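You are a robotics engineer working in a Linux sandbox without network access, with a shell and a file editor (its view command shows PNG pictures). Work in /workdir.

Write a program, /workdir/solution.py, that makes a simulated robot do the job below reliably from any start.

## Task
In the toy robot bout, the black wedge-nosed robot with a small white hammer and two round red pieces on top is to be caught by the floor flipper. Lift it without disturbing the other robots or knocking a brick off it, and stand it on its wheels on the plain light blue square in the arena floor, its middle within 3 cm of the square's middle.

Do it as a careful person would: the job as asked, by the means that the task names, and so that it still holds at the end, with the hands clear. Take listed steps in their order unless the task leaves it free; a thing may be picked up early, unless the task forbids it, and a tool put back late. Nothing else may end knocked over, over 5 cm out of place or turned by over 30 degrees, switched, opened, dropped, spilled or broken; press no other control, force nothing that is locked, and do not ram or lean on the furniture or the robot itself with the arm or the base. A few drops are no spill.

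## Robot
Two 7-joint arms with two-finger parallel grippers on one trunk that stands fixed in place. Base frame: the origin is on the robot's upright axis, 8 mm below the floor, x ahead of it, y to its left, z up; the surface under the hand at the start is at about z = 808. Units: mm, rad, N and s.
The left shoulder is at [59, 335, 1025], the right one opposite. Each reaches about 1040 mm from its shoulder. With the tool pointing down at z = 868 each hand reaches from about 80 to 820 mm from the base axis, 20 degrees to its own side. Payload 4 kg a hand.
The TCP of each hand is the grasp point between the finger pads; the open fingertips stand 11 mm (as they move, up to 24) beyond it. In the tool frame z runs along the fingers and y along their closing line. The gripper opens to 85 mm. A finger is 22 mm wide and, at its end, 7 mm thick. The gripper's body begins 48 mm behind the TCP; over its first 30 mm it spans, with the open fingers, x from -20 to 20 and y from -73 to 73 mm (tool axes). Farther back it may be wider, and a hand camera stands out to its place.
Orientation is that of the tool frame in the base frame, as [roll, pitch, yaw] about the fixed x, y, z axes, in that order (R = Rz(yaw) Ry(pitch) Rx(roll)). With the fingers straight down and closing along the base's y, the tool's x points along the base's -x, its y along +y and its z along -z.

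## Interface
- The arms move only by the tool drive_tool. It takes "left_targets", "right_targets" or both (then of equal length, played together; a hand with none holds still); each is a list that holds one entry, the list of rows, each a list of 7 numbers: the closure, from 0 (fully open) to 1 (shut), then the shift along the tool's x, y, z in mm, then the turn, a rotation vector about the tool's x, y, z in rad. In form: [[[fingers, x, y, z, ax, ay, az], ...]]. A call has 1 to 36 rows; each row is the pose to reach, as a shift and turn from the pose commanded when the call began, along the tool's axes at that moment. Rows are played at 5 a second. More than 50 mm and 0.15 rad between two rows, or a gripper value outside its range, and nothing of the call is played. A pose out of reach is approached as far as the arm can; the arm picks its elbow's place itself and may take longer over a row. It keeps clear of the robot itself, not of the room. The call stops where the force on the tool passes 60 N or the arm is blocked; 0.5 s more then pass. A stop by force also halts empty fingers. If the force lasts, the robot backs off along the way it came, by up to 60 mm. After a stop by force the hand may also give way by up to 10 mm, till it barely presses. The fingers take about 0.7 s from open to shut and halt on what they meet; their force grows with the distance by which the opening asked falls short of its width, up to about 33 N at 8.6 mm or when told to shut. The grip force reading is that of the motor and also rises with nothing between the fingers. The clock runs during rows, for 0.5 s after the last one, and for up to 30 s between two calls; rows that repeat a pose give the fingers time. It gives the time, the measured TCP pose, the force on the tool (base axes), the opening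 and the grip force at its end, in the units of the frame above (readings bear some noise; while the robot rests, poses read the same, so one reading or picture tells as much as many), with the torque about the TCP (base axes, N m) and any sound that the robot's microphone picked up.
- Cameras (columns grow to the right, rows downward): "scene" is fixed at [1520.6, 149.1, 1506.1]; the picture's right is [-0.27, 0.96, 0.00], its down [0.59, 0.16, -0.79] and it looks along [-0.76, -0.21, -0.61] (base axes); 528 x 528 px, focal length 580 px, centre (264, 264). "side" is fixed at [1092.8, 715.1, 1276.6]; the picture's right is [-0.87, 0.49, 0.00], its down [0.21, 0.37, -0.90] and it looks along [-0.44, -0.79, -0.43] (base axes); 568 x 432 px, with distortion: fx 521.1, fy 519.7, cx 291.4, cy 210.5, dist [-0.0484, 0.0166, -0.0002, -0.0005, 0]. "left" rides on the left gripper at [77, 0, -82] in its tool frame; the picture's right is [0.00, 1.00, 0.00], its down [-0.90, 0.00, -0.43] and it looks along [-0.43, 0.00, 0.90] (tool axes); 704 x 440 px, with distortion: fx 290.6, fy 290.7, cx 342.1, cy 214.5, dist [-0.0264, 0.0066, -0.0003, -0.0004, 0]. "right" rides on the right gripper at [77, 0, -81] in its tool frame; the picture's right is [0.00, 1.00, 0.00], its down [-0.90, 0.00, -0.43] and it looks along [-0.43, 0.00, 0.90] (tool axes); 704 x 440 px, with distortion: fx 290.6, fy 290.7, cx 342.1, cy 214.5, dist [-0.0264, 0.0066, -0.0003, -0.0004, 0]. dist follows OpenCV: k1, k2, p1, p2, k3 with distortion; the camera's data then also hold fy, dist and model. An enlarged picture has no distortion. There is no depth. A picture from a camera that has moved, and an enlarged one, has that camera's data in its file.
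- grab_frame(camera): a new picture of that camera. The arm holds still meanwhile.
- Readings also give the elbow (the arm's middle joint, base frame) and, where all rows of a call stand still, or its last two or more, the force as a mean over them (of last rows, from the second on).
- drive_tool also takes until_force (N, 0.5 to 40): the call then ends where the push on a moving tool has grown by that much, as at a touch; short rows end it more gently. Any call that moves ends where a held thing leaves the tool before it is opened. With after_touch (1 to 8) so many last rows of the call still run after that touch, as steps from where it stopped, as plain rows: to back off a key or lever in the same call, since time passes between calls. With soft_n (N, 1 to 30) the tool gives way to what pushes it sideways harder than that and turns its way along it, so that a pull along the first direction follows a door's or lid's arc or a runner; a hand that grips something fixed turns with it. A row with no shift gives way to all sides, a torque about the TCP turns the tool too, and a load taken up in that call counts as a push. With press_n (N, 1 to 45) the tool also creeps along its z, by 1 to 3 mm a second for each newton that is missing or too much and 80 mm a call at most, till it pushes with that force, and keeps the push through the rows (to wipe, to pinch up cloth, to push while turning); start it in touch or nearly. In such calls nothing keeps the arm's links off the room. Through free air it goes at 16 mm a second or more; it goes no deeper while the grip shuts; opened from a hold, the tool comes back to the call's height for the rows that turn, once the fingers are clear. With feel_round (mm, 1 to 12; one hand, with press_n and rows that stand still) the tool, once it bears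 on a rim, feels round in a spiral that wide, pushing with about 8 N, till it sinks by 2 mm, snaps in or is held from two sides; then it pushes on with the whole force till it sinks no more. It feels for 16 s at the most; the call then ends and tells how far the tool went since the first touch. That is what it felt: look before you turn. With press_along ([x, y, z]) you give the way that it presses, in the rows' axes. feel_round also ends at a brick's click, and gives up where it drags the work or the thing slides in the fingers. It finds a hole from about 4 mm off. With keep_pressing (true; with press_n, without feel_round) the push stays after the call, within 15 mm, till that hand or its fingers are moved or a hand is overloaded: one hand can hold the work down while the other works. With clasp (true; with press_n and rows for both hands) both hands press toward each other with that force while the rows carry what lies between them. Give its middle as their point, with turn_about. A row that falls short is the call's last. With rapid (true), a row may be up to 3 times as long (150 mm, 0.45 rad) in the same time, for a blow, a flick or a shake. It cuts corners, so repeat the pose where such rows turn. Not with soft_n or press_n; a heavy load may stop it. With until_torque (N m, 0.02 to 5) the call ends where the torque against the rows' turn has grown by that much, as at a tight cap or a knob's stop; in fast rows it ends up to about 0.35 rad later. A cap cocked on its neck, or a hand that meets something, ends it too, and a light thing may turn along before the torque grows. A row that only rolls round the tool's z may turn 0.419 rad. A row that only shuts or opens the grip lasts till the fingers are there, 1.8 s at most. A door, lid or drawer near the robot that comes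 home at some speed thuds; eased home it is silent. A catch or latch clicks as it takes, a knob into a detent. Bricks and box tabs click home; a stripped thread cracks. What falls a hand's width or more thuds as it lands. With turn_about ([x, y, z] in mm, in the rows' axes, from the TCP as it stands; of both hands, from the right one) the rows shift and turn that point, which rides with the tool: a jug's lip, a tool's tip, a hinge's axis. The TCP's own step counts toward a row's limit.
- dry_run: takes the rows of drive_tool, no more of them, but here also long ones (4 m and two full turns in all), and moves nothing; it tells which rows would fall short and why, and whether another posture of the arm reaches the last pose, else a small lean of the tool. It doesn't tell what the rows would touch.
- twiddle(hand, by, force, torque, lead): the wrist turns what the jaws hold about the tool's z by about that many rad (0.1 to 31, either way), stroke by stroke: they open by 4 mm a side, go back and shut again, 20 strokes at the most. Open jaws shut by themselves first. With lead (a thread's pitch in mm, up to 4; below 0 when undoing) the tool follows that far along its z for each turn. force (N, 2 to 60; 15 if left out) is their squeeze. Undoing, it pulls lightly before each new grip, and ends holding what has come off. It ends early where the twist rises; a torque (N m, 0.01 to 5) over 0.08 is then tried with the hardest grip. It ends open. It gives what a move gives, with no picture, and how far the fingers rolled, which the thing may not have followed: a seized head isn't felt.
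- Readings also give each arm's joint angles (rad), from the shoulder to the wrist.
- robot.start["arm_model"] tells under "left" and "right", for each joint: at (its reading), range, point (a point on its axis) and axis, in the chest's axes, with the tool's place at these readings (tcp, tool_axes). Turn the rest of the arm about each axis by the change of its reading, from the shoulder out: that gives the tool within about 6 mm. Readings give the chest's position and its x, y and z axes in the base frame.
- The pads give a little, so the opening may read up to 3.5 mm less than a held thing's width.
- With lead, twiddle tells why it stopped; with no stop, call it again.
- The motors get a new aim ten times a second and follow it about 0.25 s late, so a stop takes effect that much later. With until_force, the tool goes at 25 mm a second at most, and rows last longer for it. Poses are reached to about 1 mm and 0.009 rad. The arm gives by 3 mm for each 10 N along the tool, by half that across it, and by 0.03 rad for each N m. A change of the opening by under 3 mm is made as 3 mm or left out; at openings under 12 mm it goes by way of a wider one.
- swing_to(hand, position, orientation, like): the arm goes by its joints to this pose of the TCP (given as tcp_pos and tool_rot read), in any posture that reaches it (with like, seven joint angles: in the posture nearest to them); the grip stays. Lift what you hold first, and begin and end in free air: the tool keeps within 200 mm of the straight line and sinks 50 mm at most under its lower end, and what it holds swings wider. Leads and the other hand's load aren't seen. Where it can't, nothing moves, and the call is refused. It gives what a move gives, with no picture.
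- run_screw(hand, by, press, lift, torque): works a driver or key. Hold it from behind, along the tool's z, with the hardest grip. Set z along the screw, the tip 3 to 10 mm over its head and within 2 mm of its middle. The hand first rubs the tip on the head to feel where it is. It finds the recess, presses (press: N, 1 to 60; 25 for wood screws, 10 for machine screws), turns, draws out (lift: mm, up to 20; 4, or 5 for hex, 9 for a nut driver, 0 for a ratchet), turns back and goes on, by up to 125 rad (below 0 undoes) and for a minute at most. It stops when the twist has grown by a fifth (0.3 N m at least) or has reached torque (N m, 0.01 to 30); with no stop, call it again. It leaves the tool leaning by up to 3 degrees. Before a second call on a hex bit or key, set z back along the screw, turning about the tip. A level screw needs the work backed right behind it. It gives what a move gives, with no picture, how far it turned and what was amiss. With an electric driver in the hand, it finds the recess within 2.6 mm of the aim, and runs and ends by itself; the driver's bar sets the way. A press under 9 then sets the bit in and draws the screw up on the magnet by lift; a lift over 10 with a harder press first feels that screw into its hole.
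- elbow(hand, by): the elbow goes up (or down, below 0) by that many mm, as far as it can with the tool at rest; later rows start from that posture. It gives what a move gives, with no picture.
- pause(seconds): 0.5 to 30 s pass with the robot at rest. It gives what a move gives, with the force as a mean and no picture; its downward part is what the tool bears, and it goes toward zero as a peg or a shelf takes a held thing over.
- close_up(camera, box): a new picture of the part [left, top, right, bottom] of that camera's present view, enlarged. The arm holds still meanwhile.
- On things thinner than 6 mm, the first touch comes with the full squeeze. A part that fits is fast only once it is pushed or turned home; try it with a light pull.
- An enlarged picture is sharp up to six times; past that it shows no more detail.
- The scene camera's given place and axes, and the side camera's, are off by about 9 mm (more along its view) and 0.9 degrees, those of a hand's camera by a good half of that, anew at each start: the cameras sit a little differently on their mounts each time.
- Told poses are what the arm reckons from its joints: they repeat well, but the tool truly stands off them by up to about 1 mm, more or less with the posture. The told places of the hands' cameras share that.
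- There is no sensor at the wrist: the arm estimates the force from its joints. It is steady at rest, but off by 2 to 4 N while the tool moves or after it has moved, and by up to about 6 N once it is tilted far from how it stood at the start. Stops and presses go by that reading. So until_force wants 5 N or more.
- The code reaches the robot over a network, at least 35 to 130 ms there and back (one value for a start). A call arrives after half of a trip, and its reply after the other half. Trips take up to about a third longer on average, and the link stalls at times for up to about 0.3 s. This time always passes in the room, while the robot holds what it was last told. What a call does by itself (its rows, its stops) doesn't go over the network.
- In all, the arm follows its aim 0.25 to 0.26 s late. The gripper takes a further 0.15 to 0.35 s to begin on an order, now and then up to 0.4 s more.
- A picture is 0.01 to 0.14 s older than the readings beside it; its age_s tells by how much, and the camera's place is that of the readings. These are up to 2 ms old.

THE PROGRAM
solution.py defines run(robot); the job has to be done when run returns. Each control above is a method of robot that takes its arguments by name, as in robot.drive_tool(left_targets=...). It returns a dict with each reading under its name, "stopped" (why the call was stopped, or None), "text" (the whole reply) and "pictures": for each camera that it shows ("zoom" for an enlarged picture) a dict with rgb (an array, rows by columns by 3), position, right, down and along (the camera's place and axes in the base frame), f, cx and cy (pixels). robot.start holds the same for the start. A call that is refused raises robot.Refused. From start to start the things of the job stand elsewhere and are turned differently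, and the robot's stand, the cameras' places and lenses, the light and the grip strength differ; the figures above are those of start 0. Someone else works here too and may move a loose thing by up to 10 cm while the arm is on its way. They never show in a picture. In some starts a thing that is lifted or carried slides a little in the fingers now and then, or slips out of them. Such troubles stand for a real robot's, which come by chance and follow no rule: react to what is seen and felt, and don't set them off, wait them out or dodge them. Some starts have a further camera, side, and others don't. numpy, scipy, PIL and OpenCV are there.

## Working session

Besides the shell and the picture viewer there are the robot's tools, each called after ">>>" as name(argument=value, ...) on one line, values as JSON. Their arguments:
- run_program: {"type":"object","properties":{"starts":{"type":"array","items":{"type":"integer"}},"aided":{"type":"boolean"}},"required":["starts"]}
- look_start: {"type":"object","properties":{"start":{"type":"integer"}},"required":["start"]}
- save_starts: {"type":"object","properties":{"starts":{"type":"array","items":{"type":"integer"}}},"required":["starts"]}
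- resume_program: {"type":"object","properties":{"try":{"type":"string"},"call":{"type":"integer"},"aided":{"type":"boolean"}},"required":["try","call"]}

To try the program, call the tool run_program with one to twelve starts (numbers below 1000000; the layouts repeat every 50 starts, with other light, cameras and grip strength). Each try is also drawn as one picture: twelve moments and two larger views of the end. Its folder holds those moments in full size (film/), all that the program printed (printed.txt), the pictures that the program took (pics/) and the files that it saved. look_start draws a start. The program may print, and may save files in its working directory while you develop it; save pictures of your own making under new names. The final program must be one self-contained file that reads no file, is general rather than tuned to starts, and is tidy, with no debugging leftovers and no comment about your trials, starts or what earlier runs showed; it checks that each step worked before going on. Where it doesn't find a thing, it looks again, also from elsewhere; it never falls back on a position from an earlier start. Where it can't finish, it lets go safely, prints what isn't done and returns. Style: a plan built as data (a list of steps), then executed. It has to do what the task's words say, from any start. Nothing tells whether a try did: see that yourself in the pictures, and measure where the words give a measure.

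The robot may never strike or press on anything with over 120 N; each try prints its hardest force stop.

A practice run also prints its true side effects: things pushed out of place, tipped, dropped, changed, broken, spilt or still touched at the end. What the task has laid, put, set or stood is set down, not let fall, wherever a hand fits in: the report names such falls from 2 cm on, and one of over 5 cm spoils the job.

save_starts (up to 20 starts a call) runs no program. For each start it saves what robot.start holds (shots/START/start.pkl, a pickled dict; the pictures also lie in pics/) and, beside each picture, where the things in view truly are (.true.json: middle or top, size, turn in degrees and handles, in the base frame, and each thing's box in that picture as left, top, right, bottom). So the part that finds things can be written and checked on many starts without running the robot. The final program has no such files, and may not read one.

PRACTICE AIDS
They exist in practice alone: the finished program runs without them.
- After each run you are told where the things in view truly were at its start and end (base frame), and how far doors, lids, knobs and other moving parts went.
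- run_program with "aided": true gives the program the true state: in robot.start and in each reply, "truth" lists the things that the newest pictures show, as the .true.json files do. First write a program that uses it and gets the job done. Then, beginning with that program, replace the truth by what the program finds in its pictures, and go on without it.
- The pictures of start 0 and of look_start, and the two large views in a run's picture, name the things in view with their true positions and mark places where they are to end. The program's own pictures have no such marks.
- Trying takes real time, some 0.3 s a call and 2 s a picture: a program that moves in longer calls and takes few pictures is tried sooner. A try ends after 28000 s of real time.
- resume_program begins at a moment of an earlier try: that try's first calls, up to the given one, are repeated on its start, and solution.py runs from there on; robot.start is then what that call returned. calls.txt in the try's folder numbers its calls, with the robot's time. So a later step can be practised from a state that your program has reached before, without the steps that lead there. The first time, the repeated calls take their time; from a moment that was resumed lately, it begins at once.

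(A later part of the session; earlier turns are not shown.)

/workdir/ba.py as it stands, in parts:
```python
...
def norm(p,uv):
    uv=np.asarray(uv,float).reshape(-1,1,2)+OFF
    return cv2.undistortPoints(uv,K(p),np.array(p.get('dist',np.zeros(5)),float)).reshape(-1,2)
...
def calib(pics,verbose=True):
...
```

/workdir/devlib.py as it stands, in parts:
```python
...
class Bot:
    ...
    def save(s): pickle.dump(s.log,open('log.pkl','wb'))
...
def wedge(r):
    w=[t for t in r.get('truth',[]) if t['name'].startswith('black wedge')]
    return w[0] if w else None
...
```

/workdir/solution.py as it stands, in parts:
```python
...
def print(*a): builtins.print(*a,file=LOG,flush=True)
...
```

```bash
cd /workdir && cat ba.py && cat fing.py && cat toygeo.py && ls runs
```

```text
import numpy as np, pickle, cv2, sys, itertools
from scipy.spatial.transform import Rotation as Rot
from scipy.optimize import least_squares
def K(p): return np.array([[p['f'],0,p['cx']],[0,p.get('fy',p['f']),p['cy']],[0,0,1.]])
def norm(p,uv):
    uv=np.asarray(uv,float).reshape(-1,1,2)+OFF
    return cv2.undistortPoints(uv,K(p),np.array(p.get('dist',np.zeros(5)),float)).reshape(-1,2)
OFF=0.5
def campose(p,x):
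    R=np.column_stack([p['right'],p['down'],p['along']]); R=Rot.from_matrix(R).as_matrix()
    return p['position']+R@x[:3], R@Rot.from_rotvec(x[3:6]).as_matrix()
def rays(p,x,uv):
    c,R=campose(p,x); n=norm(p,uv); d=np.c_[n,np.ones(len(n))]@R.T
    return c,d/np.linalg.norm(d,axis=1)[:,None]
def project(p,x,P):
    c,R=campose(p,x); q=(np.asarray(P,float).reshape(-1,3)-c)@R
    n=q[:,:2]/q[:,2:]; k=np.array(p.get('dist',np.zeros(5)),float); r2=(n**2).sum(1)
    a,b=n.T; s=1+k[0]*r2+k[1]*r2**2
    return np.c_[p['f']*(a*s+2*k[2]*a*b+k[3]*(r2+2*a*a))+p['cx'],p.get('fy',p['f'])*(b*s+k[2]*(r2+2*b*b)+2*k[3]*a*b)+p['cy']]-OFF
def calib(pics,verbose=True):
    sift=cv2.SIFT_create(contrastThreshold=0.02)
    F=[]
    for p in pics:
        g=cv2.cvtColor(p['rgb'],cv2.COLOR_RGB2GRAY); g=(255*(g/255.)**0.6).astype(np.uint8)
        k,d=sift.detectAndCompute(g,None); F.append((np.array([q.pt for q in k])-0.25,d))
    M=[]
    def epi(i,j,a,b,x):
        c1,d1=rays(pics[i],x,a); c2,d2=rays(pics[j],x,b); n=np.cross(d1,d2); s=np.linalg.norm(n,axis=1)
        t=np.einsum('ij,ij->i',np.cross(c2-c1,d2),n)/s**2
        return n@(c2-c1)/s, c1+d1*t[:,None]
    for i,j in itertools.combinations(range(len(pics)),2):
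        if np.linalg.norm(pics[i]['position']-pics[j]['position'])<20: continue
        m=[a for a,b in cv2.BFMatcher().knnMatch(F[i][1],F[j][1],k=2) if a.distance<0.75*b.distance]
        if len(m)<3: continue
        a=F[i][0][[q.queryIdx for q in m]]; b=F[j][0][[q.trainIdx for q in m]]
        e,P=epi(i,j,a,b,np.zeros(6)); ok=(abs(e)<12)&(P[:,2]>770)&(P[:,2]<900)&(np.linalg.norm(a-b,axis=1)>3)
        if ok.sum()>3: M.append((i,j,a[ok][:40],b[ok][:40]))
    x=np.zeros(6)
    for sc in (3,1,0.4):
        f=lambda x: np.concatenate([epi(*m,x)[0] for m in M]+[x[:3]/30,x[3:]/0.05])
        r=least_squares(f,x,loss='cauchy',f_scale=sc,x_scale=[1,1,1,.003,.003,.003]); x=r.x
    if verbose: print(len(M),len(r.fun),np.round(x[:3],2),np.round(np.degrees(x[3:]),2),'med',np.median(abs(r.fun)))
    return x
def tri(obs,x):
    A=np.zeros((3,3));b=np.zeros(3);L=[]
    for p,uv in obs:
        c,d=rays(p,x,[uv]); d=d[0]; Q=np.eye(3)-np.outer(d,d); A+=Q; b+=Q@c; L.append((Q,c))
    P=np.linalg.solve(A,b); return P,[round(float(np.linalg.norm(Q@(P-c))),2) for Q,c in L]
if __name__=='__main__':
    log=pickle.load(open('runs/005_start16/log.pkl','rb'))
    pics=[list(l[3]['pictures'].values())[0] for l in log]
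    x=calib(pics); np.save('x16.npy',x)
    T={}
    for l in log:
        for t in l[3]['truth']: T[t['name']]=t
    for t in T.values(): print(t)
    for l,p in zip(log,pics):
        R=Rot.from_euler('xyz',l[2]['right_tool_rot']).as_matrix()
        print(np.round(R.T@(p['position']-l[2]['right_tcp_pos']),2),np.round(R.T@p['along'],4),np.round(R.T@p['right'],4),p['f'],p['cx'],p['cy'],p['age_s'])
from ba import *
from scipy.ndimage import map_coordinates
from PIL import Image
def finger_edges(r=4.0,tip=11.0,hw=11.0,y=42.55,th=7.0):
    A=[];B=[]
    for s in (-1,1):
        pts=[(hw-r+r*np.cos(a),s*y,tip-r+r*np.sin(a)) for a in np.linspace(0.65,np.pi/2,4)]
        pts+=[(x,s*y,tip) for x in np.linspace(hw-r,-hw+r,14)[1:-1]]
        pts+=[(-hw+r+r*np.cos(a),s*y,tip-r+r*np.sin(a)) for a in np.linspace(np.pi/2,np.pi,6)]
        pts+=[(-hw,s*y,z) for z in np.linspace(tip-r,-22,24)[1:]]
        top=[(pts[0][0],s*(y+t),pts[0][2]) for t in np.linspace(th-1,0,7)[:-1]]
        pts=np.array(top+pts)
        if s>0: pts=pts[::-1]
        A.append(pts[:-1]);B.append(pts[1:])
    return np.vstack(A),np.vstack(B)
def fit(p,tcp,R,x,free=6,**k):
    g=np.log(cv2.GaussianBlur(p['rgb'].astype(np.float32).mean(2),(0,0),0.7)+60)
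    A,B=finger_edges(**k); A=A@R.T+tcp; B=B@R.T+tcp
    x=x.copy()
    for w in (12,5,3):
        a=project(p,x,A);b=project(p,x,B);m=project(p,x,(A+B)/2);t=b-a;t/=np.linalg.norm(t,axis=1)[:,None];n=np.c_[t[:,1],-t[:,0]]
        s=np.arange(-w,w+.01,.1);q=m[:,None]+s[None,:,None]*n[:,None]
        v=map_coordinates(g,[q[...,1],q[...,0]],order=3,mode='nearest');d=np.gradient(v,axis=1)
        e=m+s[d.argmax(1)][:,None]*n
        H,W=g.shape; ok=(m[:,0]>5)&(m[:,0]<W-5)&(m[:,1]<H-5)
        f=lambda x:np.r_[((project(p,x,(A+B)/2)-e)*n).sum(1)[ok],x[:3]/30,x[3:]/0.02]
        r=least_squares(f,x,loss='cauchy',f_scale=.5,x_scale=[1,1,1,.01,.01,.01]);x=r.x
    return x,np.median(abs(r.fun)),r.cost
if __name__=='__main__':
  for run in ('006_start4','005_start16'):
    log=pickle.load(open(f'runs/{run}/log.pkl','rb'))
    for i,l in enumerate(log):
        if l[0] not in ('','fingers') or (l[0]=='' and 'zoom' in l[3]['pictures']): continue
        h=l[1];p=list(l[3]['pictures'].values())[0]
        x0=np.load(f'x4{h}.npy' if run[2]=='6' else 'x16.npy')
        R=Rot.from_euler('xyz',l[2][h+'_tool_rot']).as_matrix()
        x,e,c=fit(p,np.array(l[2][h+'_tcp_pos']),R,x0)
        print(i,h,l[0],np.round(x[:3],2),np.round(np.degrees(x[3:]),2),round(e,2),l[2][h+'_gripper_width'],'BA',np.round(x0[:3],1),np.round(np.degrees(x0[3:]),2))
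        if l[0]=='fingers':
            print([ (r,round(fit(p,np.array(l[2][h+'_tcp_pos']),R,x0,r=r)[2],2)) for r in (2,3,3.5,4,4.5,5,6)])
from ba import *
import fing
from PIL import Image
log=pickle.load(open('runs/006_start4/log.pkl','rb'))
pic=lambda i:list(log[i][3]['pictures'].values())[0]
X={}
for h,ids in (('right',(2,13)),('left',(23,32))):
    X[h]=np.mean([fing.fit(pic(i),np.array(log[i][2][h+'_tcp_pos']),Rot.from_euler('xyz',log[i][2][h+'_tool_rot']).as_matrix(),np.load(f'x4{h}.npy'),r=5)[0] for i in ids],0)
toy=[i for i,l in enumerate(log) if l[0]=='toy']
def W(P,pose=(862,-39,798,np.radians(-85))):
    return np.asarray(P,float)@Rot.from_euler('z',pose[3]).as_matrix().T+pose[:3]
def Wi(P,pose=(862,-39,798,np.radians(-85))):
    return (np.asarray(P,float)-pose[:3])@Rot.from_euler('z',pose[3]).as_matrix()
def bright(a): return (255*(a/255.)**0.55).astype(np.uint8)
if __name__=='__main__':
    print(X,toy)
    sel=[1,6,10,12,31,36,8,38]
    M=Image.new('RGB',(1408,1760))
    for k,i in enumerate(sel): M.paste(Image.fromarray(bright(pic(i)['rgb'])),((k%2)*704,(k//2)*440))
    M.save('pics/z.png')
    s=10
    u,v=np.meshgrid(np.arange(-70,70,1/s),np.arange(45,-45,-1/s))
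    q=project(pic(1),X['right'],W(np.c_[u.ravel(),v.ravel(),np.full(u.size,32)])).reshape(*u.shape,2).astype(np.float32)
    o=bright(cv2.remap(pic(1)['rgb'],q[...,0],q[...,1],cv2.INTER_CUBIC))
    for a in range(-60,70,10):
        cv2.line(o,((a+70)*s,0),((a+70)*s,900),(0,255,0),1); cv2.putText(o,str(a),((a+70)*s+2,14),0,.5,(0,0,255))
    for a in range(-40,45,10):
        cv2.line(o,(0,(45-a)*s),(1400,(45-a)*s),(0,255,0),1); cv2.putText(o,str(a),(2,(45-a)*s-2),0,.5,(0,0,255))
    Image.fromarray(o).save('pics/o.png')
002_start1
004_start0
004_start5
005_start16
006_start4
007_start16
007_start5
008_start0
008_start1
008_start2
008_start3
008_start6
008_start7
008_start8
008_start9
009_start0
```

```bash
cd /workdir && cat > lg.py <<'E'
import pickle, numpy as np, cv2
from PIL import Image
def load(run): return pickle.load(open(f'runs/{run}/log.pkl','rb'))
def pic(l): return list(l[3]['pictures'].values())[0]
def bright(a,g=0.6): return (255*(a/255.)**g).astype(np.uint8)
def sheet(ims,cols,path,scale=1):
    h=max(i.shape[0] for i in ims); w=max(i.shape[1] for i in ims)
    M=Image.new('RGB',(w*cols,h*((len(ims)+cols-1)//cols)))
    for k,i in enumerate(ims): M.paste(Image.fromarray(i),((k%cols)*w,(k//cols)*h))
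    if scale!=1: M=M.resize((int(M.width*scale),int(M.height*scale)),Image.LANCZOS)
    M.save(path)
E
python -c "
from lg import *
L=load('008_start1')
print([(i,l[0],l[1]) for i,l in enumerate(L)])
sheet([pic(L[i])['rgb'] for i in (1,2,4,6,8,9,16,18)],2,'pics/a.png')
"
```

```text
[(0, 'start', 'scene'), (1, 'survey', 'left'), (2, 'survey', 'left'), (3, 'fingers', 'left'), (4, 'survey', 'right'), (5, 'fingers', 'right'), (6, 'look', 'right'), (7, 'toy', 'right'), (8, 'hover', 'right'), (9, 'down', 'right'), (10, 'lift', 'right'), (11, 'there', 'right'), (12, 'touch', 'right'), (13, 'end', 'right'), (14, 'look', 'right'), (15, 'toy', 'right'), (16, 'look', 'left'), (17, 'toy', 'left'), (18, 'hover', 'left'), (19, 'down', 'left'), (20, 'lift', 'left'), (21, 'there', 'left'), (22, 'touch', 'left'), (23, 'end', 'left'), (24, 'look', 'left'), (25, 'toy', 'left')]
```

View /workdir/pics/a.png

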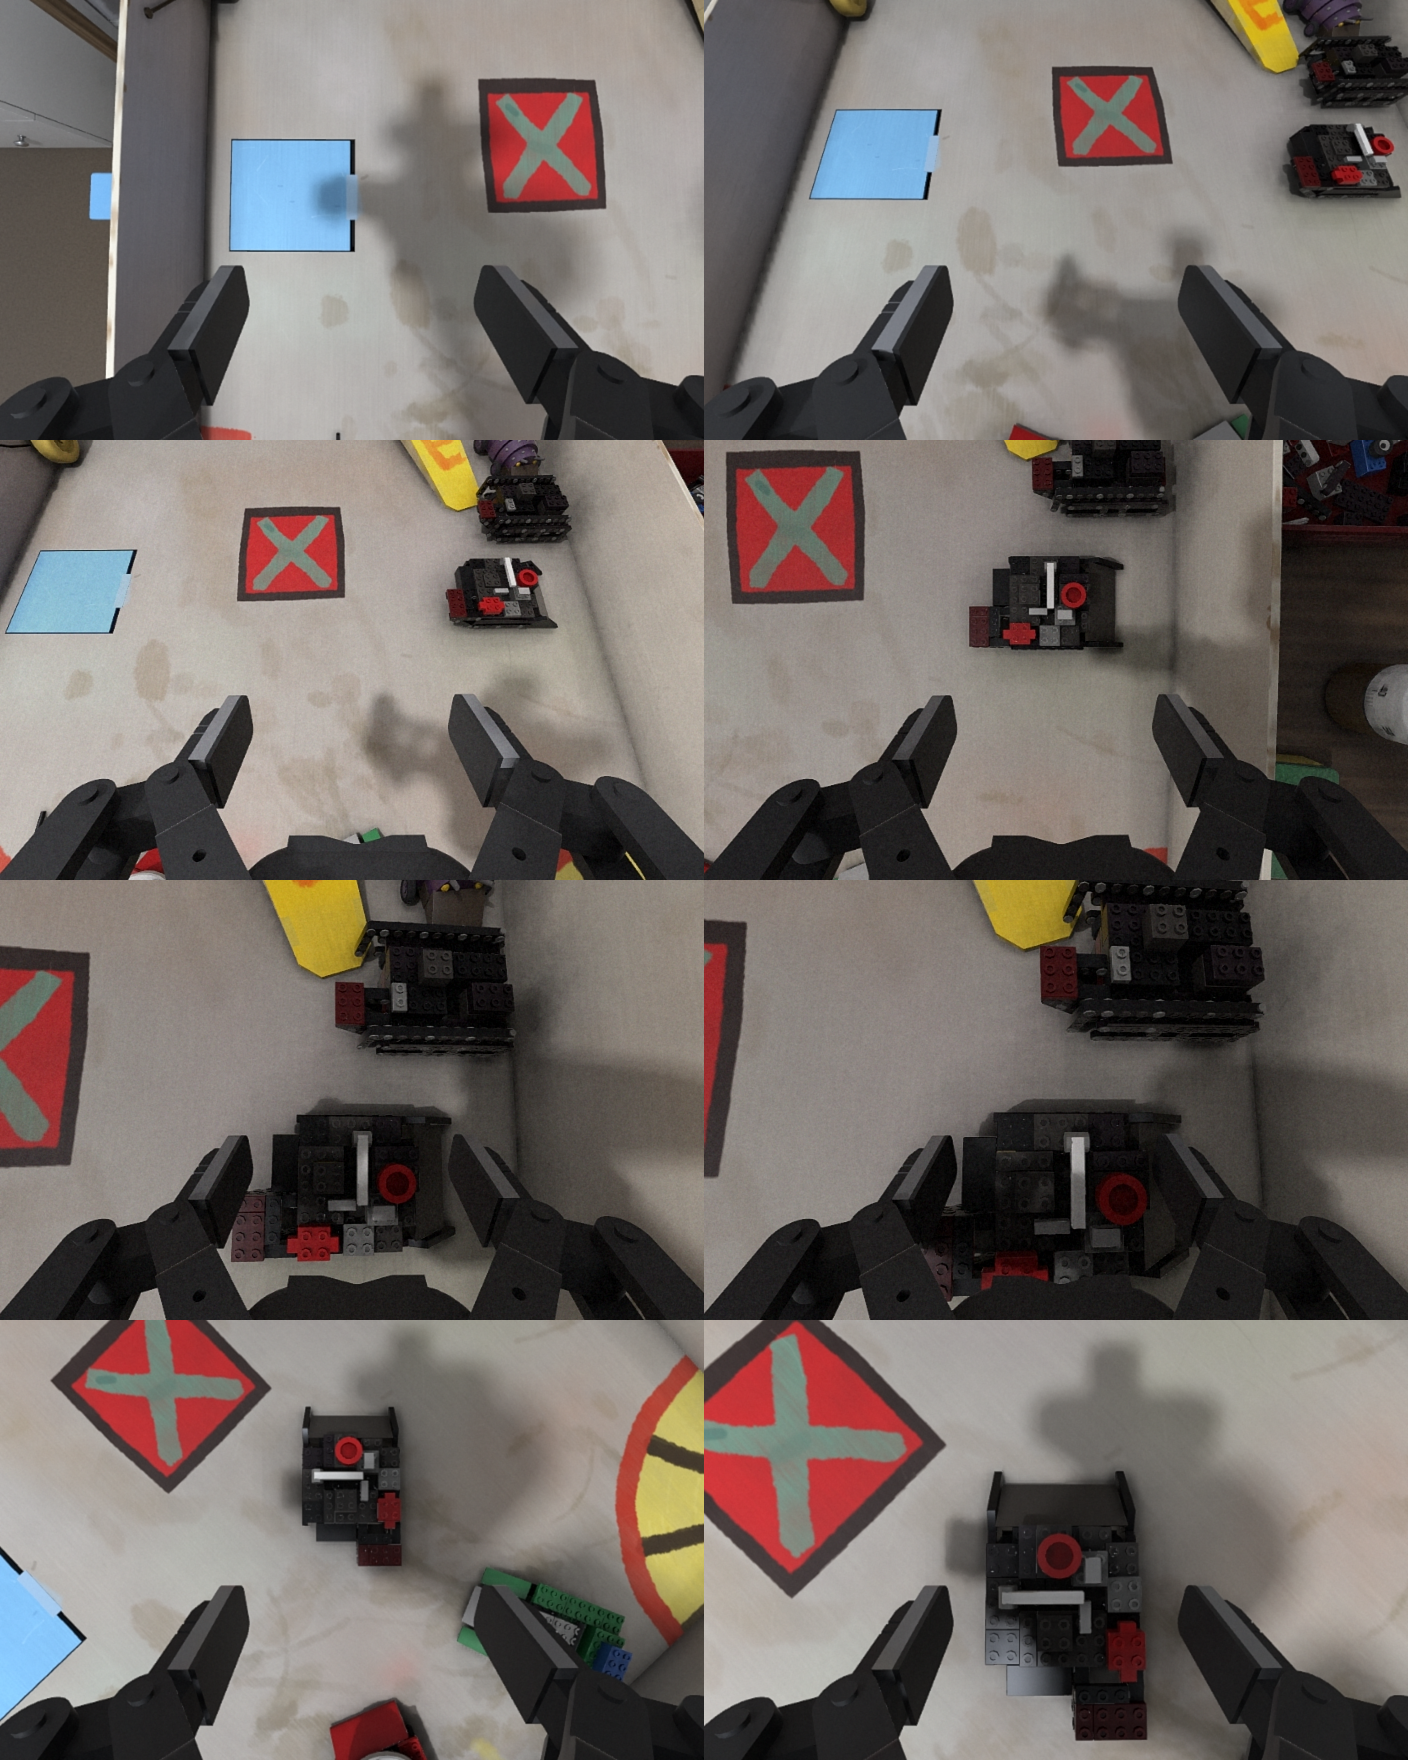

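View /workdir/start0/pics/000_scene.png

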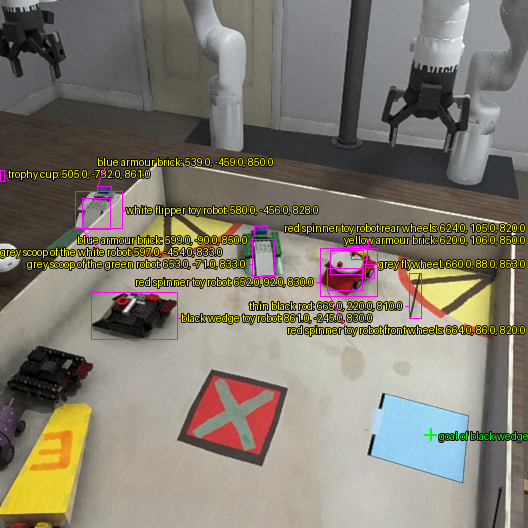

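```bash
cd /workdir && cat > vis.py <<'E'
import itertools
import cv2
import numpy as np
from scipy.ndimage import map_coordinates
from scipy.optimize import least_squares
from scipy.spatial.transform import Rotation


class View:
    """A picture with its camera; mount is the camera's shift and turn from its told place."""

    def __init__(self, picture, mount=np.zeros(6)):
        self.picture = picture
        self.rgb = np.asarray(picture["rgb"], np.float32)
        self.size = np.array(self.rgb.shape[1::-1])
        told = Rotation.from_matrix(np.column_stack([picture[k] for k in ("right", "down", "along")]))
        self.place = np.asarray(picture["position"], float) + told.apply(mount[:3])
        self.axes = (told * Rotation.from_rotvec(mount[3:])).as_matrix()
        self.focal = np.array([picture["f"], picture.get("fy", picture["f"])])
        self.centre = np.array([picture["cx"], picture["cy"]]) - 0.5
        self.dist = np.asarray(picture.get("dist", np.zeros(5)), float)

    def distort(self, n):
        k1, k2, p1, p2, _ = self.dist
        x, y = n[..., 0], n[..., 1]
        r2 = np.minimum(x * x + y * y, 4.0)
        gain = 1 + k1 * r2 + k2 * r2 * r2
        return np.stack([x * gain + 2 * p1 * x * y + p2 * (r2 + 2 * x * x),
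                         y * gain + 2 * p2 * x * y + p1 * (r2 + 2 * y * y)], -1)

    def pixels(self, points):
        local = (np.asarray(points, float) - self.place) @ self.axes
        return self.distort(local[..., :2] / np.maximum(local[..., 2:], 5.0)) * self.focal + self.centre

    def on_level(self, pixels, z):
        """Where the rays through these pixels meet the level plane at height z."""
        seen = (np.asarray(pixels, float) - self.centre) / self.focal
        n = seen
        for _ in range(6):
            n = n + seen - self.distort(n)
        rays = n @ self.axes[:, :2].T + self.axes[:, 2]
        return self.place + rays * (z - self.place[2]) / np.minimum(rays[..., 2:], -1e-3)

    def holds(self, pixels, margin=3):
        return np.all((pixels >= margin) & (pixels < self.size - margin), -1)


def sample(image, pixels):
    return map_coordinates(image, [pixels[..., 1], pixels[..., 0]], order=1, mode="nearest")


def blur(image, sigma):
    return cv2.GaussianBlur(image, (0, 0), sigma)


def unit(vectors):
    return vectors / (np.linalg.norm(vectors, axis=-1, keepdims=True) + 1e-9)


def steepest_rise(image, pixels, normals, reach):
    """Along each normal, the pixel where the image rises most steeply, and that slope."""
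    steps = np.arange(-reach, reach + 0.01, 0.2)
    lines = pixels[:, None] + steps[:, None] * normals[:, None]
    slope = sample(image, lines + 0.7 * normals[:, None]) - sample(image, lines - 0.7 * normals[:, None])
    best = slope.argmax(1)
    inner = (best > 0) & (best < len(steps) - 1)
    return pixels + steps[best, None] * normals, slope.max(1) * inner


def pad_outline(width):
    """Short pieces of the finger pads' outline as the hand's camera sees it, in the tool frame."""
    def corner(x, angles):
        return [(x + 5 * np.cos(a), width / 2, 6 + 5 * np.sin(a)) for a in angles]
    line = (corner(6, np.linspace(0.65, np.pi / 2, 4))
            + [(x, width / 2, 11) for x in np.linspace(5, -5, 12)]
            + corner(-6, np.linspace(np.pi / 2, np.pi, 6))
            + [(-11, width / 2, z) for z in np.linspace(5, -22, 23)])
    line = np.array([np.add(line[0], (0, y, 0)) for y in range(6, 0, -1)] + line)
    left, right = line * (1, -1, 1), line[::-1]
    return np.vstack([left[:-1], right[:-1]]), np.vstack([left[1:], right[1:]])


def fit_mount(picture, tcp, axes, width):
    """The hand camera's offset from its told place, from the finger pads; and the share of edges that fit."""
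    tails, heads = (end @ axes.T + tcp for end in pad_outline(width))
    points = (tails + heads) / 2
    view = View(picture)
    light = np.log(view.rgb.mean(2) + 60)
    normals = unit(view.pixels(heads) - view.pixels(tails))[:, ::-1] * (1, -1)

    rough = blur(light, 2.5)
    span = np.arange(-16, 16.1, 1.0)
    shifts = np.array(list(itertools.product(span, span, 1.5 * span)))
    score = []
    for part in np.array_split(shifts, 12):
        at = view.pixels(points - (part @ view.axes.T)[:, None])
        rise = sample(rough, at + 3 * normals) - sample(rough, at - 3 * normals)
        score.append(np.clip(rise, -0.1, 0.45).mean(1))
    mount = np.r_[shifts[np.concatenate(score).argmax()], 0, 0, 0]

    fine = blur(light, 0.9)
    for reach in (7, 4, 3):
        found, rise = steepest_rise(fine, View(picture, mount).pixels(points), normals, reach)
        good = (rise > 0.03) & view.holds(found)

        def misses(m):
            return ((View(picture, m).pixels(points) - found) * normals).sum(1)[good]
        mount = least_squares(lambda m: np.r_[misses(m), m[:3] / 20, m[3:] / 0.015], mount, loss="cauchy",
                              f_scale=0.5, x_scale=[1, 1, 1, 0.01, 0.01, 0.01]).x
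    return mount, np.sum(np.abs(misses(mount)) < 1.0) / len(points)
E
cat > t_mount.py <<'E'
from lg import *; from vis import *; import time, ba
M={}
for s in (0,1,2,3,6,7,8,9):
    L=load(f'008_start{s}')
    for l in L:
        if l[0]=='fingers':
            h=l[1]; t=time.time()
            m,q=fit_mount(pic(l),np.array(l[2][h+'_tcp_pos']),Rotation.from_euler('xyz',l[2][h+'_tool_rot']).as_matrix(),l[2][h+'_gripper_width'])
            t=time.time()-t
            x=ba.calib([pic(k) for k in L if k[1]==h and k[0] in('survey','look','hover','there','end')][:9],False)
            print(s,h,np.round(m[:3],1),np.round(np.degrees(m[3:]),2),round(q,2),round(t,1),'BA',np.round(x[:3],1),np.round(np.degrees(x[3:]),2)); M[s,h]=m
pickle.dump(M,open('mounts.pkl','wb'))
E
python t_mount.py
python - <<'E'
import json,glob
S=set();W=set()
for s in range(30):
    for f in glob.glob(f'/workdir/shots/{s}/**/*scene*.true.json',recursive=True):
        d=json.load(open(f)); d=d if isinstance(d,list) else d.get('things',d)
        for t in d:
            if t['name'].startswith('blue floor'): S.add(str(t.get('size')))
            if t['name'].startswith('black wedge toy robot') and len(t['name'])<22: W.add(str(t.get('size')))
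print(S,W)
E
```

```text
0 left [ -5.9   6.2 -11.4] [ 0.27 -0.3  -0.11] 0.99 0.5 BA [ -5.2   4.8 -11.3] [-0.14 -0.34  0.01]
0 right [ 1.8  2.  -0.5] [ 0.06 -0.33  0.02] 0.99 0.5 BA [ 3.4 -1.5 -3.6] [ 0.02 -0.43 -0.04]
1 left [-8.8  4.6  9. ] [0.27 0.08 0.07] 0.99 0.5 BA [-7.8  4.4  8.4] [-0.03  0.11  0.2 ]
1 right [-1.   6.  -6.9] [-0.21 -0.48  0.37] 0.99 0.4 BA [-2.2  5.4 -9.1] [-0.31 -0.35  0.3 ]
2 left [-2.8 -0.8 -6.7] [-0.3  -0.03 -0.21] 0.96 0.5 BA [-3.4 -0.8 -7.2] [-0.52  0.08  0.01]
2 right [-4.  -1.4  5.1] [0.19 0.81 0.11] 0.98 0.5 BA [-5.2 -3.3  2.5] [ 0.    0.6  -0.14]
3 left [-6.8  1.2 -0.1] [ 0.59 -0.12 -0.43] 0.96 0.4 BA [-5.3 -0.5 -3.4] [ 0.36 -0.07 -0.27]
3 right [ 2.5  1.  -5.6] [-0.28 -0.02  0.64] 1.0 0.5 BA [ 3.4 -1.8 -8.6] [-0.68 -0.18  0.59]
6 left [-0.2  4.1  1. ] [ 0.43  0.1  -0.11] 0.97 0.4 BA [-1.5  4.5  2.3] [ 0.34  0.   -0.22]
6 right [ 0.7  4.4 -3.6] [ 0.19  0.16 -0.39] 1.0 0.5 BA [ 1.6  3.7 -4. ] [ 0.12  0.06 -0.17]
7 left [-2.7 -1.6  1.1] [0.61 0.1  0.02] 0.96 0.5 BA [-2.5 -4.7 -2.7] [0.47 0.15 0.04]
7 right [ -1.   -0.9 -11.9] [ 0.25 -0.21  0.05] 1.0 0.5 BA [ -1.4   0.3 -16.4] [ 0.38 -0.27 -0.2 ]
8 left [ 0.4  1.6 -3.4] [-0.26 -0.51  0.09] 0.98 0.4 BA [-0.2  1.5 -3.7] [-0.42 -0.65  0.11]
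8 right [-0.3  4.   1.9] [-0.05 -0.    0.56] 1.0 0.4 BA [-1.7  1.8 -0.3] [-0.32 -0.1   0.42]
9 left [-0.7 -1.6 -8.2] [ 0.32 -0.01 -0.31] 0.99 0.4 BA [-0.6 -1.3 -7.6] [-0.04 -0.01 -0.11]
9 right [ 7.  -0.2  0.5] [ 0.37 -0.34  0.1 ] 1.0 0.4 BA [ 6.1  1.  -0.5] [ 0.37 -0.1  -0.19]
{'[122.0, 113.0]'} {'[130.0, 76.0, 42.0]'}
```

```bash
cd /workdir && python -c "
from lg import *
L=load('008_start1'); K=load('008_start3'); J=load('006_start4')
t=[i for i,l in enumerate(J) if l[0]=='toy']
sheet([bright(pic(l)['rgb']) for l in (L[7],L[17],K[7],K[17],J[6],J[10],J[31],J[36])],2,'pics/a.png')
"
```

```text
(no output)
```

View /workdir/pics/a.png

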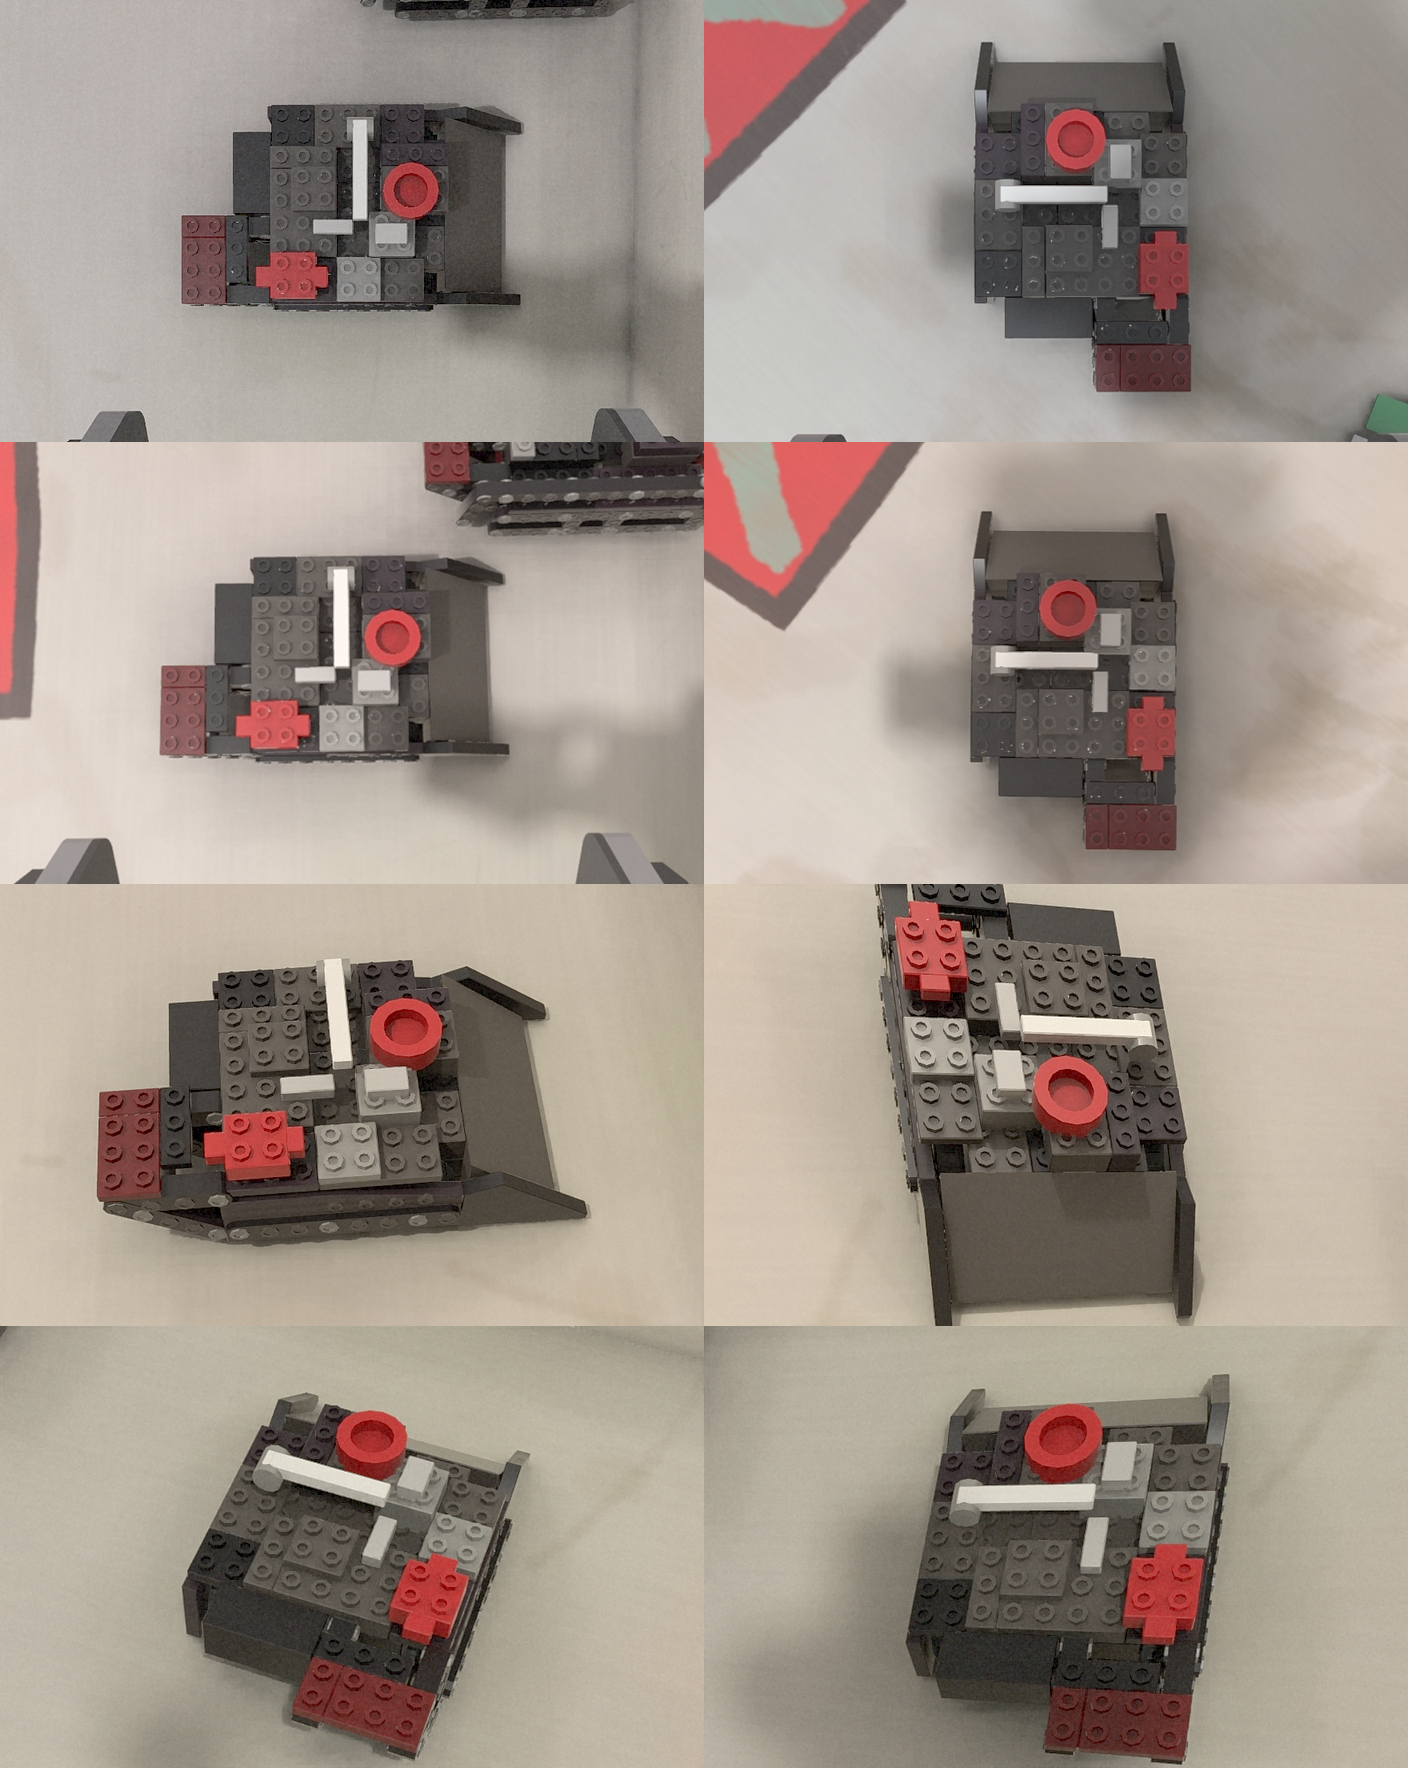

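```bash
cd /workdir && cat >> vis.py <<'E'


def box(xs, ys, zs):
    return np.array(list(itertools.product(xs, ys, zs)), float)


def prism(profile, ys):
    return np.array([(x, y, z) for x, z in profile for y in ys], float)


def disc(x, y, radius, zs):
    return np.array([(x + radius * np.cos(a), y + radius * np.sin(a), z)
                     for a in np.arange(24) * np.pi / 12 for z in zs])


PRONG = [(30, 3), (30, 25), (38.7, 25), (64.3, 5), (64.3, 2)]
TOY_BODY = [box((-65, -41.5), (-36, -4.3), (29, 35)),
            prism([(-64, 24), (-64, 31), (-30, 31), (-30, 4)], (-36, -5)),
            box((-47, -30), (-3.2, 26.5), (18, 31.8)),
            box((-32.7, 22.5), (-36, 36), (6, 30.8)),
            box((-34, 30), (-39, 37), (4, 22)),
            prism([(22, 4), (22, 28), (31, 28), (56, 5), (56, 3)], (-32, 32)),
            prism(PRONG, (32, 36)), prism(PRONG, (-36, -32))]
RING = disc(16.6, 2.3, 9.6, (37.3, 44))
BRICK = box((-32.7, -16.4), (-34, -18.5), (34, 41))
TOY_RED = [RING, BRICK, box((-37, -12), (-29.5, -23), (35, 40))]
HAMMER = box((-3, 1.6), (-7.5, 26.2), (41, 44.8))


def gripper_solids(width):
    half = width / 2
    tip = -33 + np.sqrt(57.5 ** 2 - (half - 5.5) ** 2)
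    finger = [box((-12, 12), (half - 1, half + 9), (tip - 39, tip + 1)),
              np.vstack([box((-12, 12), (half, half + 18), [tip - 12]), box((-18, 18), (half, half + 32), [tip - 50])]),
              np.vstack([box((-20, 20), (half - 2, half + 32), [tip - 42]), box((-20, 20), (10, 70), [-70])])]
    return finger + [part * (1, -1, 1) for part in finger] + [box((-20, 20), (-40, 40), (-70, -46))]


def placed(points, pose):
    return Rotation.from_euler("z", pose[3]).apply(points) + pose[:3]


def cover(view, solids):
    """Mask of the pixels that these convex solids cover."""
    mask = np.zeros(view.rgb.shape[:2], np.uint8)
    for solid in solids:
        cv2.fillConvexPoly(mask, cv2.convexHull(np.round(view.pixels(solid)).astype(np.int32)), 1)
    return mask.astype(np.float32)


def outline(view, solids, hidden):
    """Points on the visible silhouette of a group of convex solids, with outward normals in the picture."""
    points, normals = [], []
    for solid in solids:
        at = view.pixels(solid)
        hull = cv2.convexHull(at.astype(np.float32), returnPoints=False).ravel()
        for i, j in zip(hull, np.roll(hull, -1)):
            count = int(np.linalg.norm(at[j] - at[i]) / 4 + 0.7)
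            normal = unit(at[j] - at[i])[::-1] * (1, -1)
            normal *= np.sign(normal @ (at[i] - at.mean(0)))
            points += [solid[i] + (solid[j] - solid[i]) * (k + 0.5) / count for k in range(count)]
            normals += [normal] * count
    points, normals = np.reshape(points, (-1, 3)), np.reshape(normals, (-1, 2))
    at = view.pixels(points)
    keep = view.holds(at) & (sample(cover(view, solids), at + 2 * normals) < 0.5) & (sample(hidden, at) < 0.5)
    return points[keep], normals[keep]


def channels(view):
    rgb = blur(view.rgb, 0.7)
    grey = rgb.mean(2)
    floor = np.median(rgb[grey >= np.median(grey)], 0)
    rgb = rgb / floor
    light = rgb.mean(2)
    red = (rgb[..., 0] - rgb[..., 1:].max(2)) / (rgb[..., 0] + 0.25)
    return light, red


def fit_toy(view, pose, grip, dbg=None, free=(0,1,2,3)):
    light, red = channels(view)
    hidden = cv2.dilate(cover(view, grip), np.ones((7, 7)))
    pose = np.array(pose, float)
    for mm in (6, 4, 2.5, 1.5):
        scale = view.focal[0] / ((pose[:3] + (0, 0, 30) - view.place) @ view.axes[:, 2])
        edges = []
        for solids, image in ((TOY_BODY, light), (TOY_RED, -red)):
            points, normals = outline(view, [placed(s, pose) for s in solids], hidden)
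            found, rise = steepest_rise(image, view.pixels(points), normals, max(2.5, mm * scale))
            edges.append((points, normals, found, rise > 0.03))
        points, normals, found, good = (np.concatenate(part) for part in zip(*edges))
        local = Rotation.from_euler("z", -pose[3]).apply(points - pose[:3])

        def misses(p):
            return ((view.pixels(placed(local, p)) - found) * normals).sum(1)[good] / scale
        pose = least_squares(misses, pose, loss="cauchy", f_scale=mm / 4, x_scale=[1, 1, 1, 0.02]).x
    if dbg is not None: dbg.update(local=local[good], miss=misses(pose), found=found[good], at=view.pixels(placed(local,pose)), hidden=hidden, normals=normals[good],scale=scale)
    return pose, np.sum(np.abs(misses(pose)) < 1.0) / len(points)
E
cat > t_toy.py <<'E'
from lg import *; from vis import *; import time, devlib, sys
M=pickle.load(open('mounts.pkl','rb'))
def frame(l):
    h=l[1]; return np.array(l[2][h+'_tcp_pos']),Rotation.from_euler('xyz',l[2][h+'_tool_rot']).as_matrix(),l[2][h+'_gripper_width']
def cases(tags):
  for s in (0,1,2,3,6,7,8,9):
    L=load(f'008_start{s}')
    z0=[t for t in L[0][3]['truth'] if t['name'].startswith('blue floor')][0]['top'][2]
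    for i,l in enumerate(L):
        w=devlib.wedge(l[3])
        if l[0] in tags and w:
            p,R,wd=frame(l)
            yield s,i,l,View(pic(l),M[s,l[1]]),[g@R.T+p for g in gripper_solids(wd)],np.array([*w['centre'][:2],z0,np.radians(w['yaw'])])
if __name__=='__main__':
    ims=[];E={}
    for s,i,l,v,g,T in cases(('look','toy','hover','down')):
        d={}; pose,q=fit_toy(v,T+[2,-2,2,0.03],g,d)
        e=pose-T; e[:3]=Rotation.from_euler('z',-T[3]).apply(e[:3]); e[3]=np.degrees(e[3])
        E.setdefault((l[1],l[0]),[]).append([*e,q])
        if i<10: print(s,i,l[0],l[1],np.round(e,1),round(q,2))
        if s==1 and l[0]!='look' and i<20:
            o=cv2.resize(bright(pic(l)['rgb']),None,fx=2,fy=2,interpolation=cv2.INTER_CUBIC); o[cv2.resize(d['hidden'],None,fx=2,fy=2)>0,2]=160
            for a in d['at']: cv2.circle(o,tuple(int(round(x*2+.5)) for x in a),1,(0,255,0),-1)
            ims.append(o[:,300:1100])
    for k,e in E.items(): print(k,len(e),np.round(np.mean(e,0),2),np.round(np.std(e,0),2),np.min(e,0)[4].round(2))
    sheet(ims[:3]+ims[4:7],3,'pics/a.png',0.8)
E
python t_toy.py
```

```text
0 6 look right [ 2.7 -0.3  2.1  0.3] 0.72
0 7 toy right [ 2.3 -0.   1.3  0.5] 0.84
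0 8 hover right [ 2.2  0.4 -0.3  0.4] 0.79
0 9 down right [ 2.2 -0.3 -0.8  0.8] 0.86
1 6 look right [ 1.2 -0.3  1.8  0. ] 0.77
1 7 toy right [ 0.7 -0.2  1.2  0.1] 0.87
1 8 hover right [ 0.7  1.1  1.1 -0.1] 0.87
1 9 down right [-0.3  1.3  2.5  0.1] 0.93
2 6 look right [1.6 0.  2.  0.7] 0.73
2 7 toy right [1.1 0.3 1.2 0.9] 0.83
2 8 hover right [ 0.8  0.7 -0.8  0.4] 0.72
2 9 down right [ 0.7  0.1 -1.   1. ] 0.82
3 6 look right [0.3 0.9 1.6 0.8] 0.74
3 7 toy right [-0.   0.8  1.2  0.7] 0.82
3 8 hover right [-0.3  1.4  1.4  0.1] 0.9
3 9 down right [-2.   0.8  5.4  2. ] 0.62
6 6 look right [ 1.6 -0.1  2.3  0.9] 0.7
6 7 toy right [0.9 0.2 1.3 1.2] 0.84
6 8 hover right [0.9 1.3 0.9 0.9] 0.82
6 9 down right [0.2 1.2 2.3 1.4] 0.82
7 6 look right [0.9 0.2 1.  0.7] 0.69
7 7 toy right [0.6 0.3 1.  0.9] 0.82
7 8 hover right [ 0.3  1.1 -0.3  0.4] 0.65
7 9 down right [ 0.2  0.3 -1.2  0.1] 0.58
8 6 look right [ 0.8 -0.3  2.2  0.7] 0.66
8 7 toy right [0.1 0.5 0.4 0.8] 0.81
8 8 hover right [0.1 0.9 0.7 0.3] 0.81
8 9 down right [-0.9  0.7  3.6  1.6] 0.69
9 6 look right [1.1 0.3 1.8 0.1] 0.73
9 7 toy right [0.5 0.5 0.8 0.3] 0.84
9 8 hover right [ 0.5  1.2  0.4 -0.1] 0.75
9 9 down right [0.4 1.1 0.2 0.1] 0.82
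('right', 'look') 26 [ 1.44 -0.01  1.76  0.47  0.74] [0.62 0.38 0.44 0.33 0.05] 0.62
('right', 'toy') 26 [1.22 0.06 1.67 0.5  0.86] [0.64 0.37 0.76 0.32 0.04] 0.75
('right', 'hover') 13 [0.92 0.94 0.37 0.29 0.8 ] [0.68 0.33 0.63 0.27 0.06] 0.65
('right', 'down') 13 [0.51 0.59 0.85 0.7  0.82] [1.16 0.48 2.02 0.63 0.11] 0.58
('left', 'look') 20 [0.44 0.74 2.07 0.32 0.82] [0.52 1.15 0.77 0.32 0.03] 0.76
('left', 'toy') 20 [0.36 0.68 2.24 0.22 0.84] [0.51 1.12 0.68 0.3  0.02] 0.81
('left', 'hover') 10 [0.57 0.4  0.31 0.39 0.8 ] [0.62 0.81 0.62 0.26 0.02] 0.78
('left', 'down') 10 [0.3  0.43 0.29 0.49 0.87] [0.43 0.89 0.79 0.32 0.04] 0.8
```

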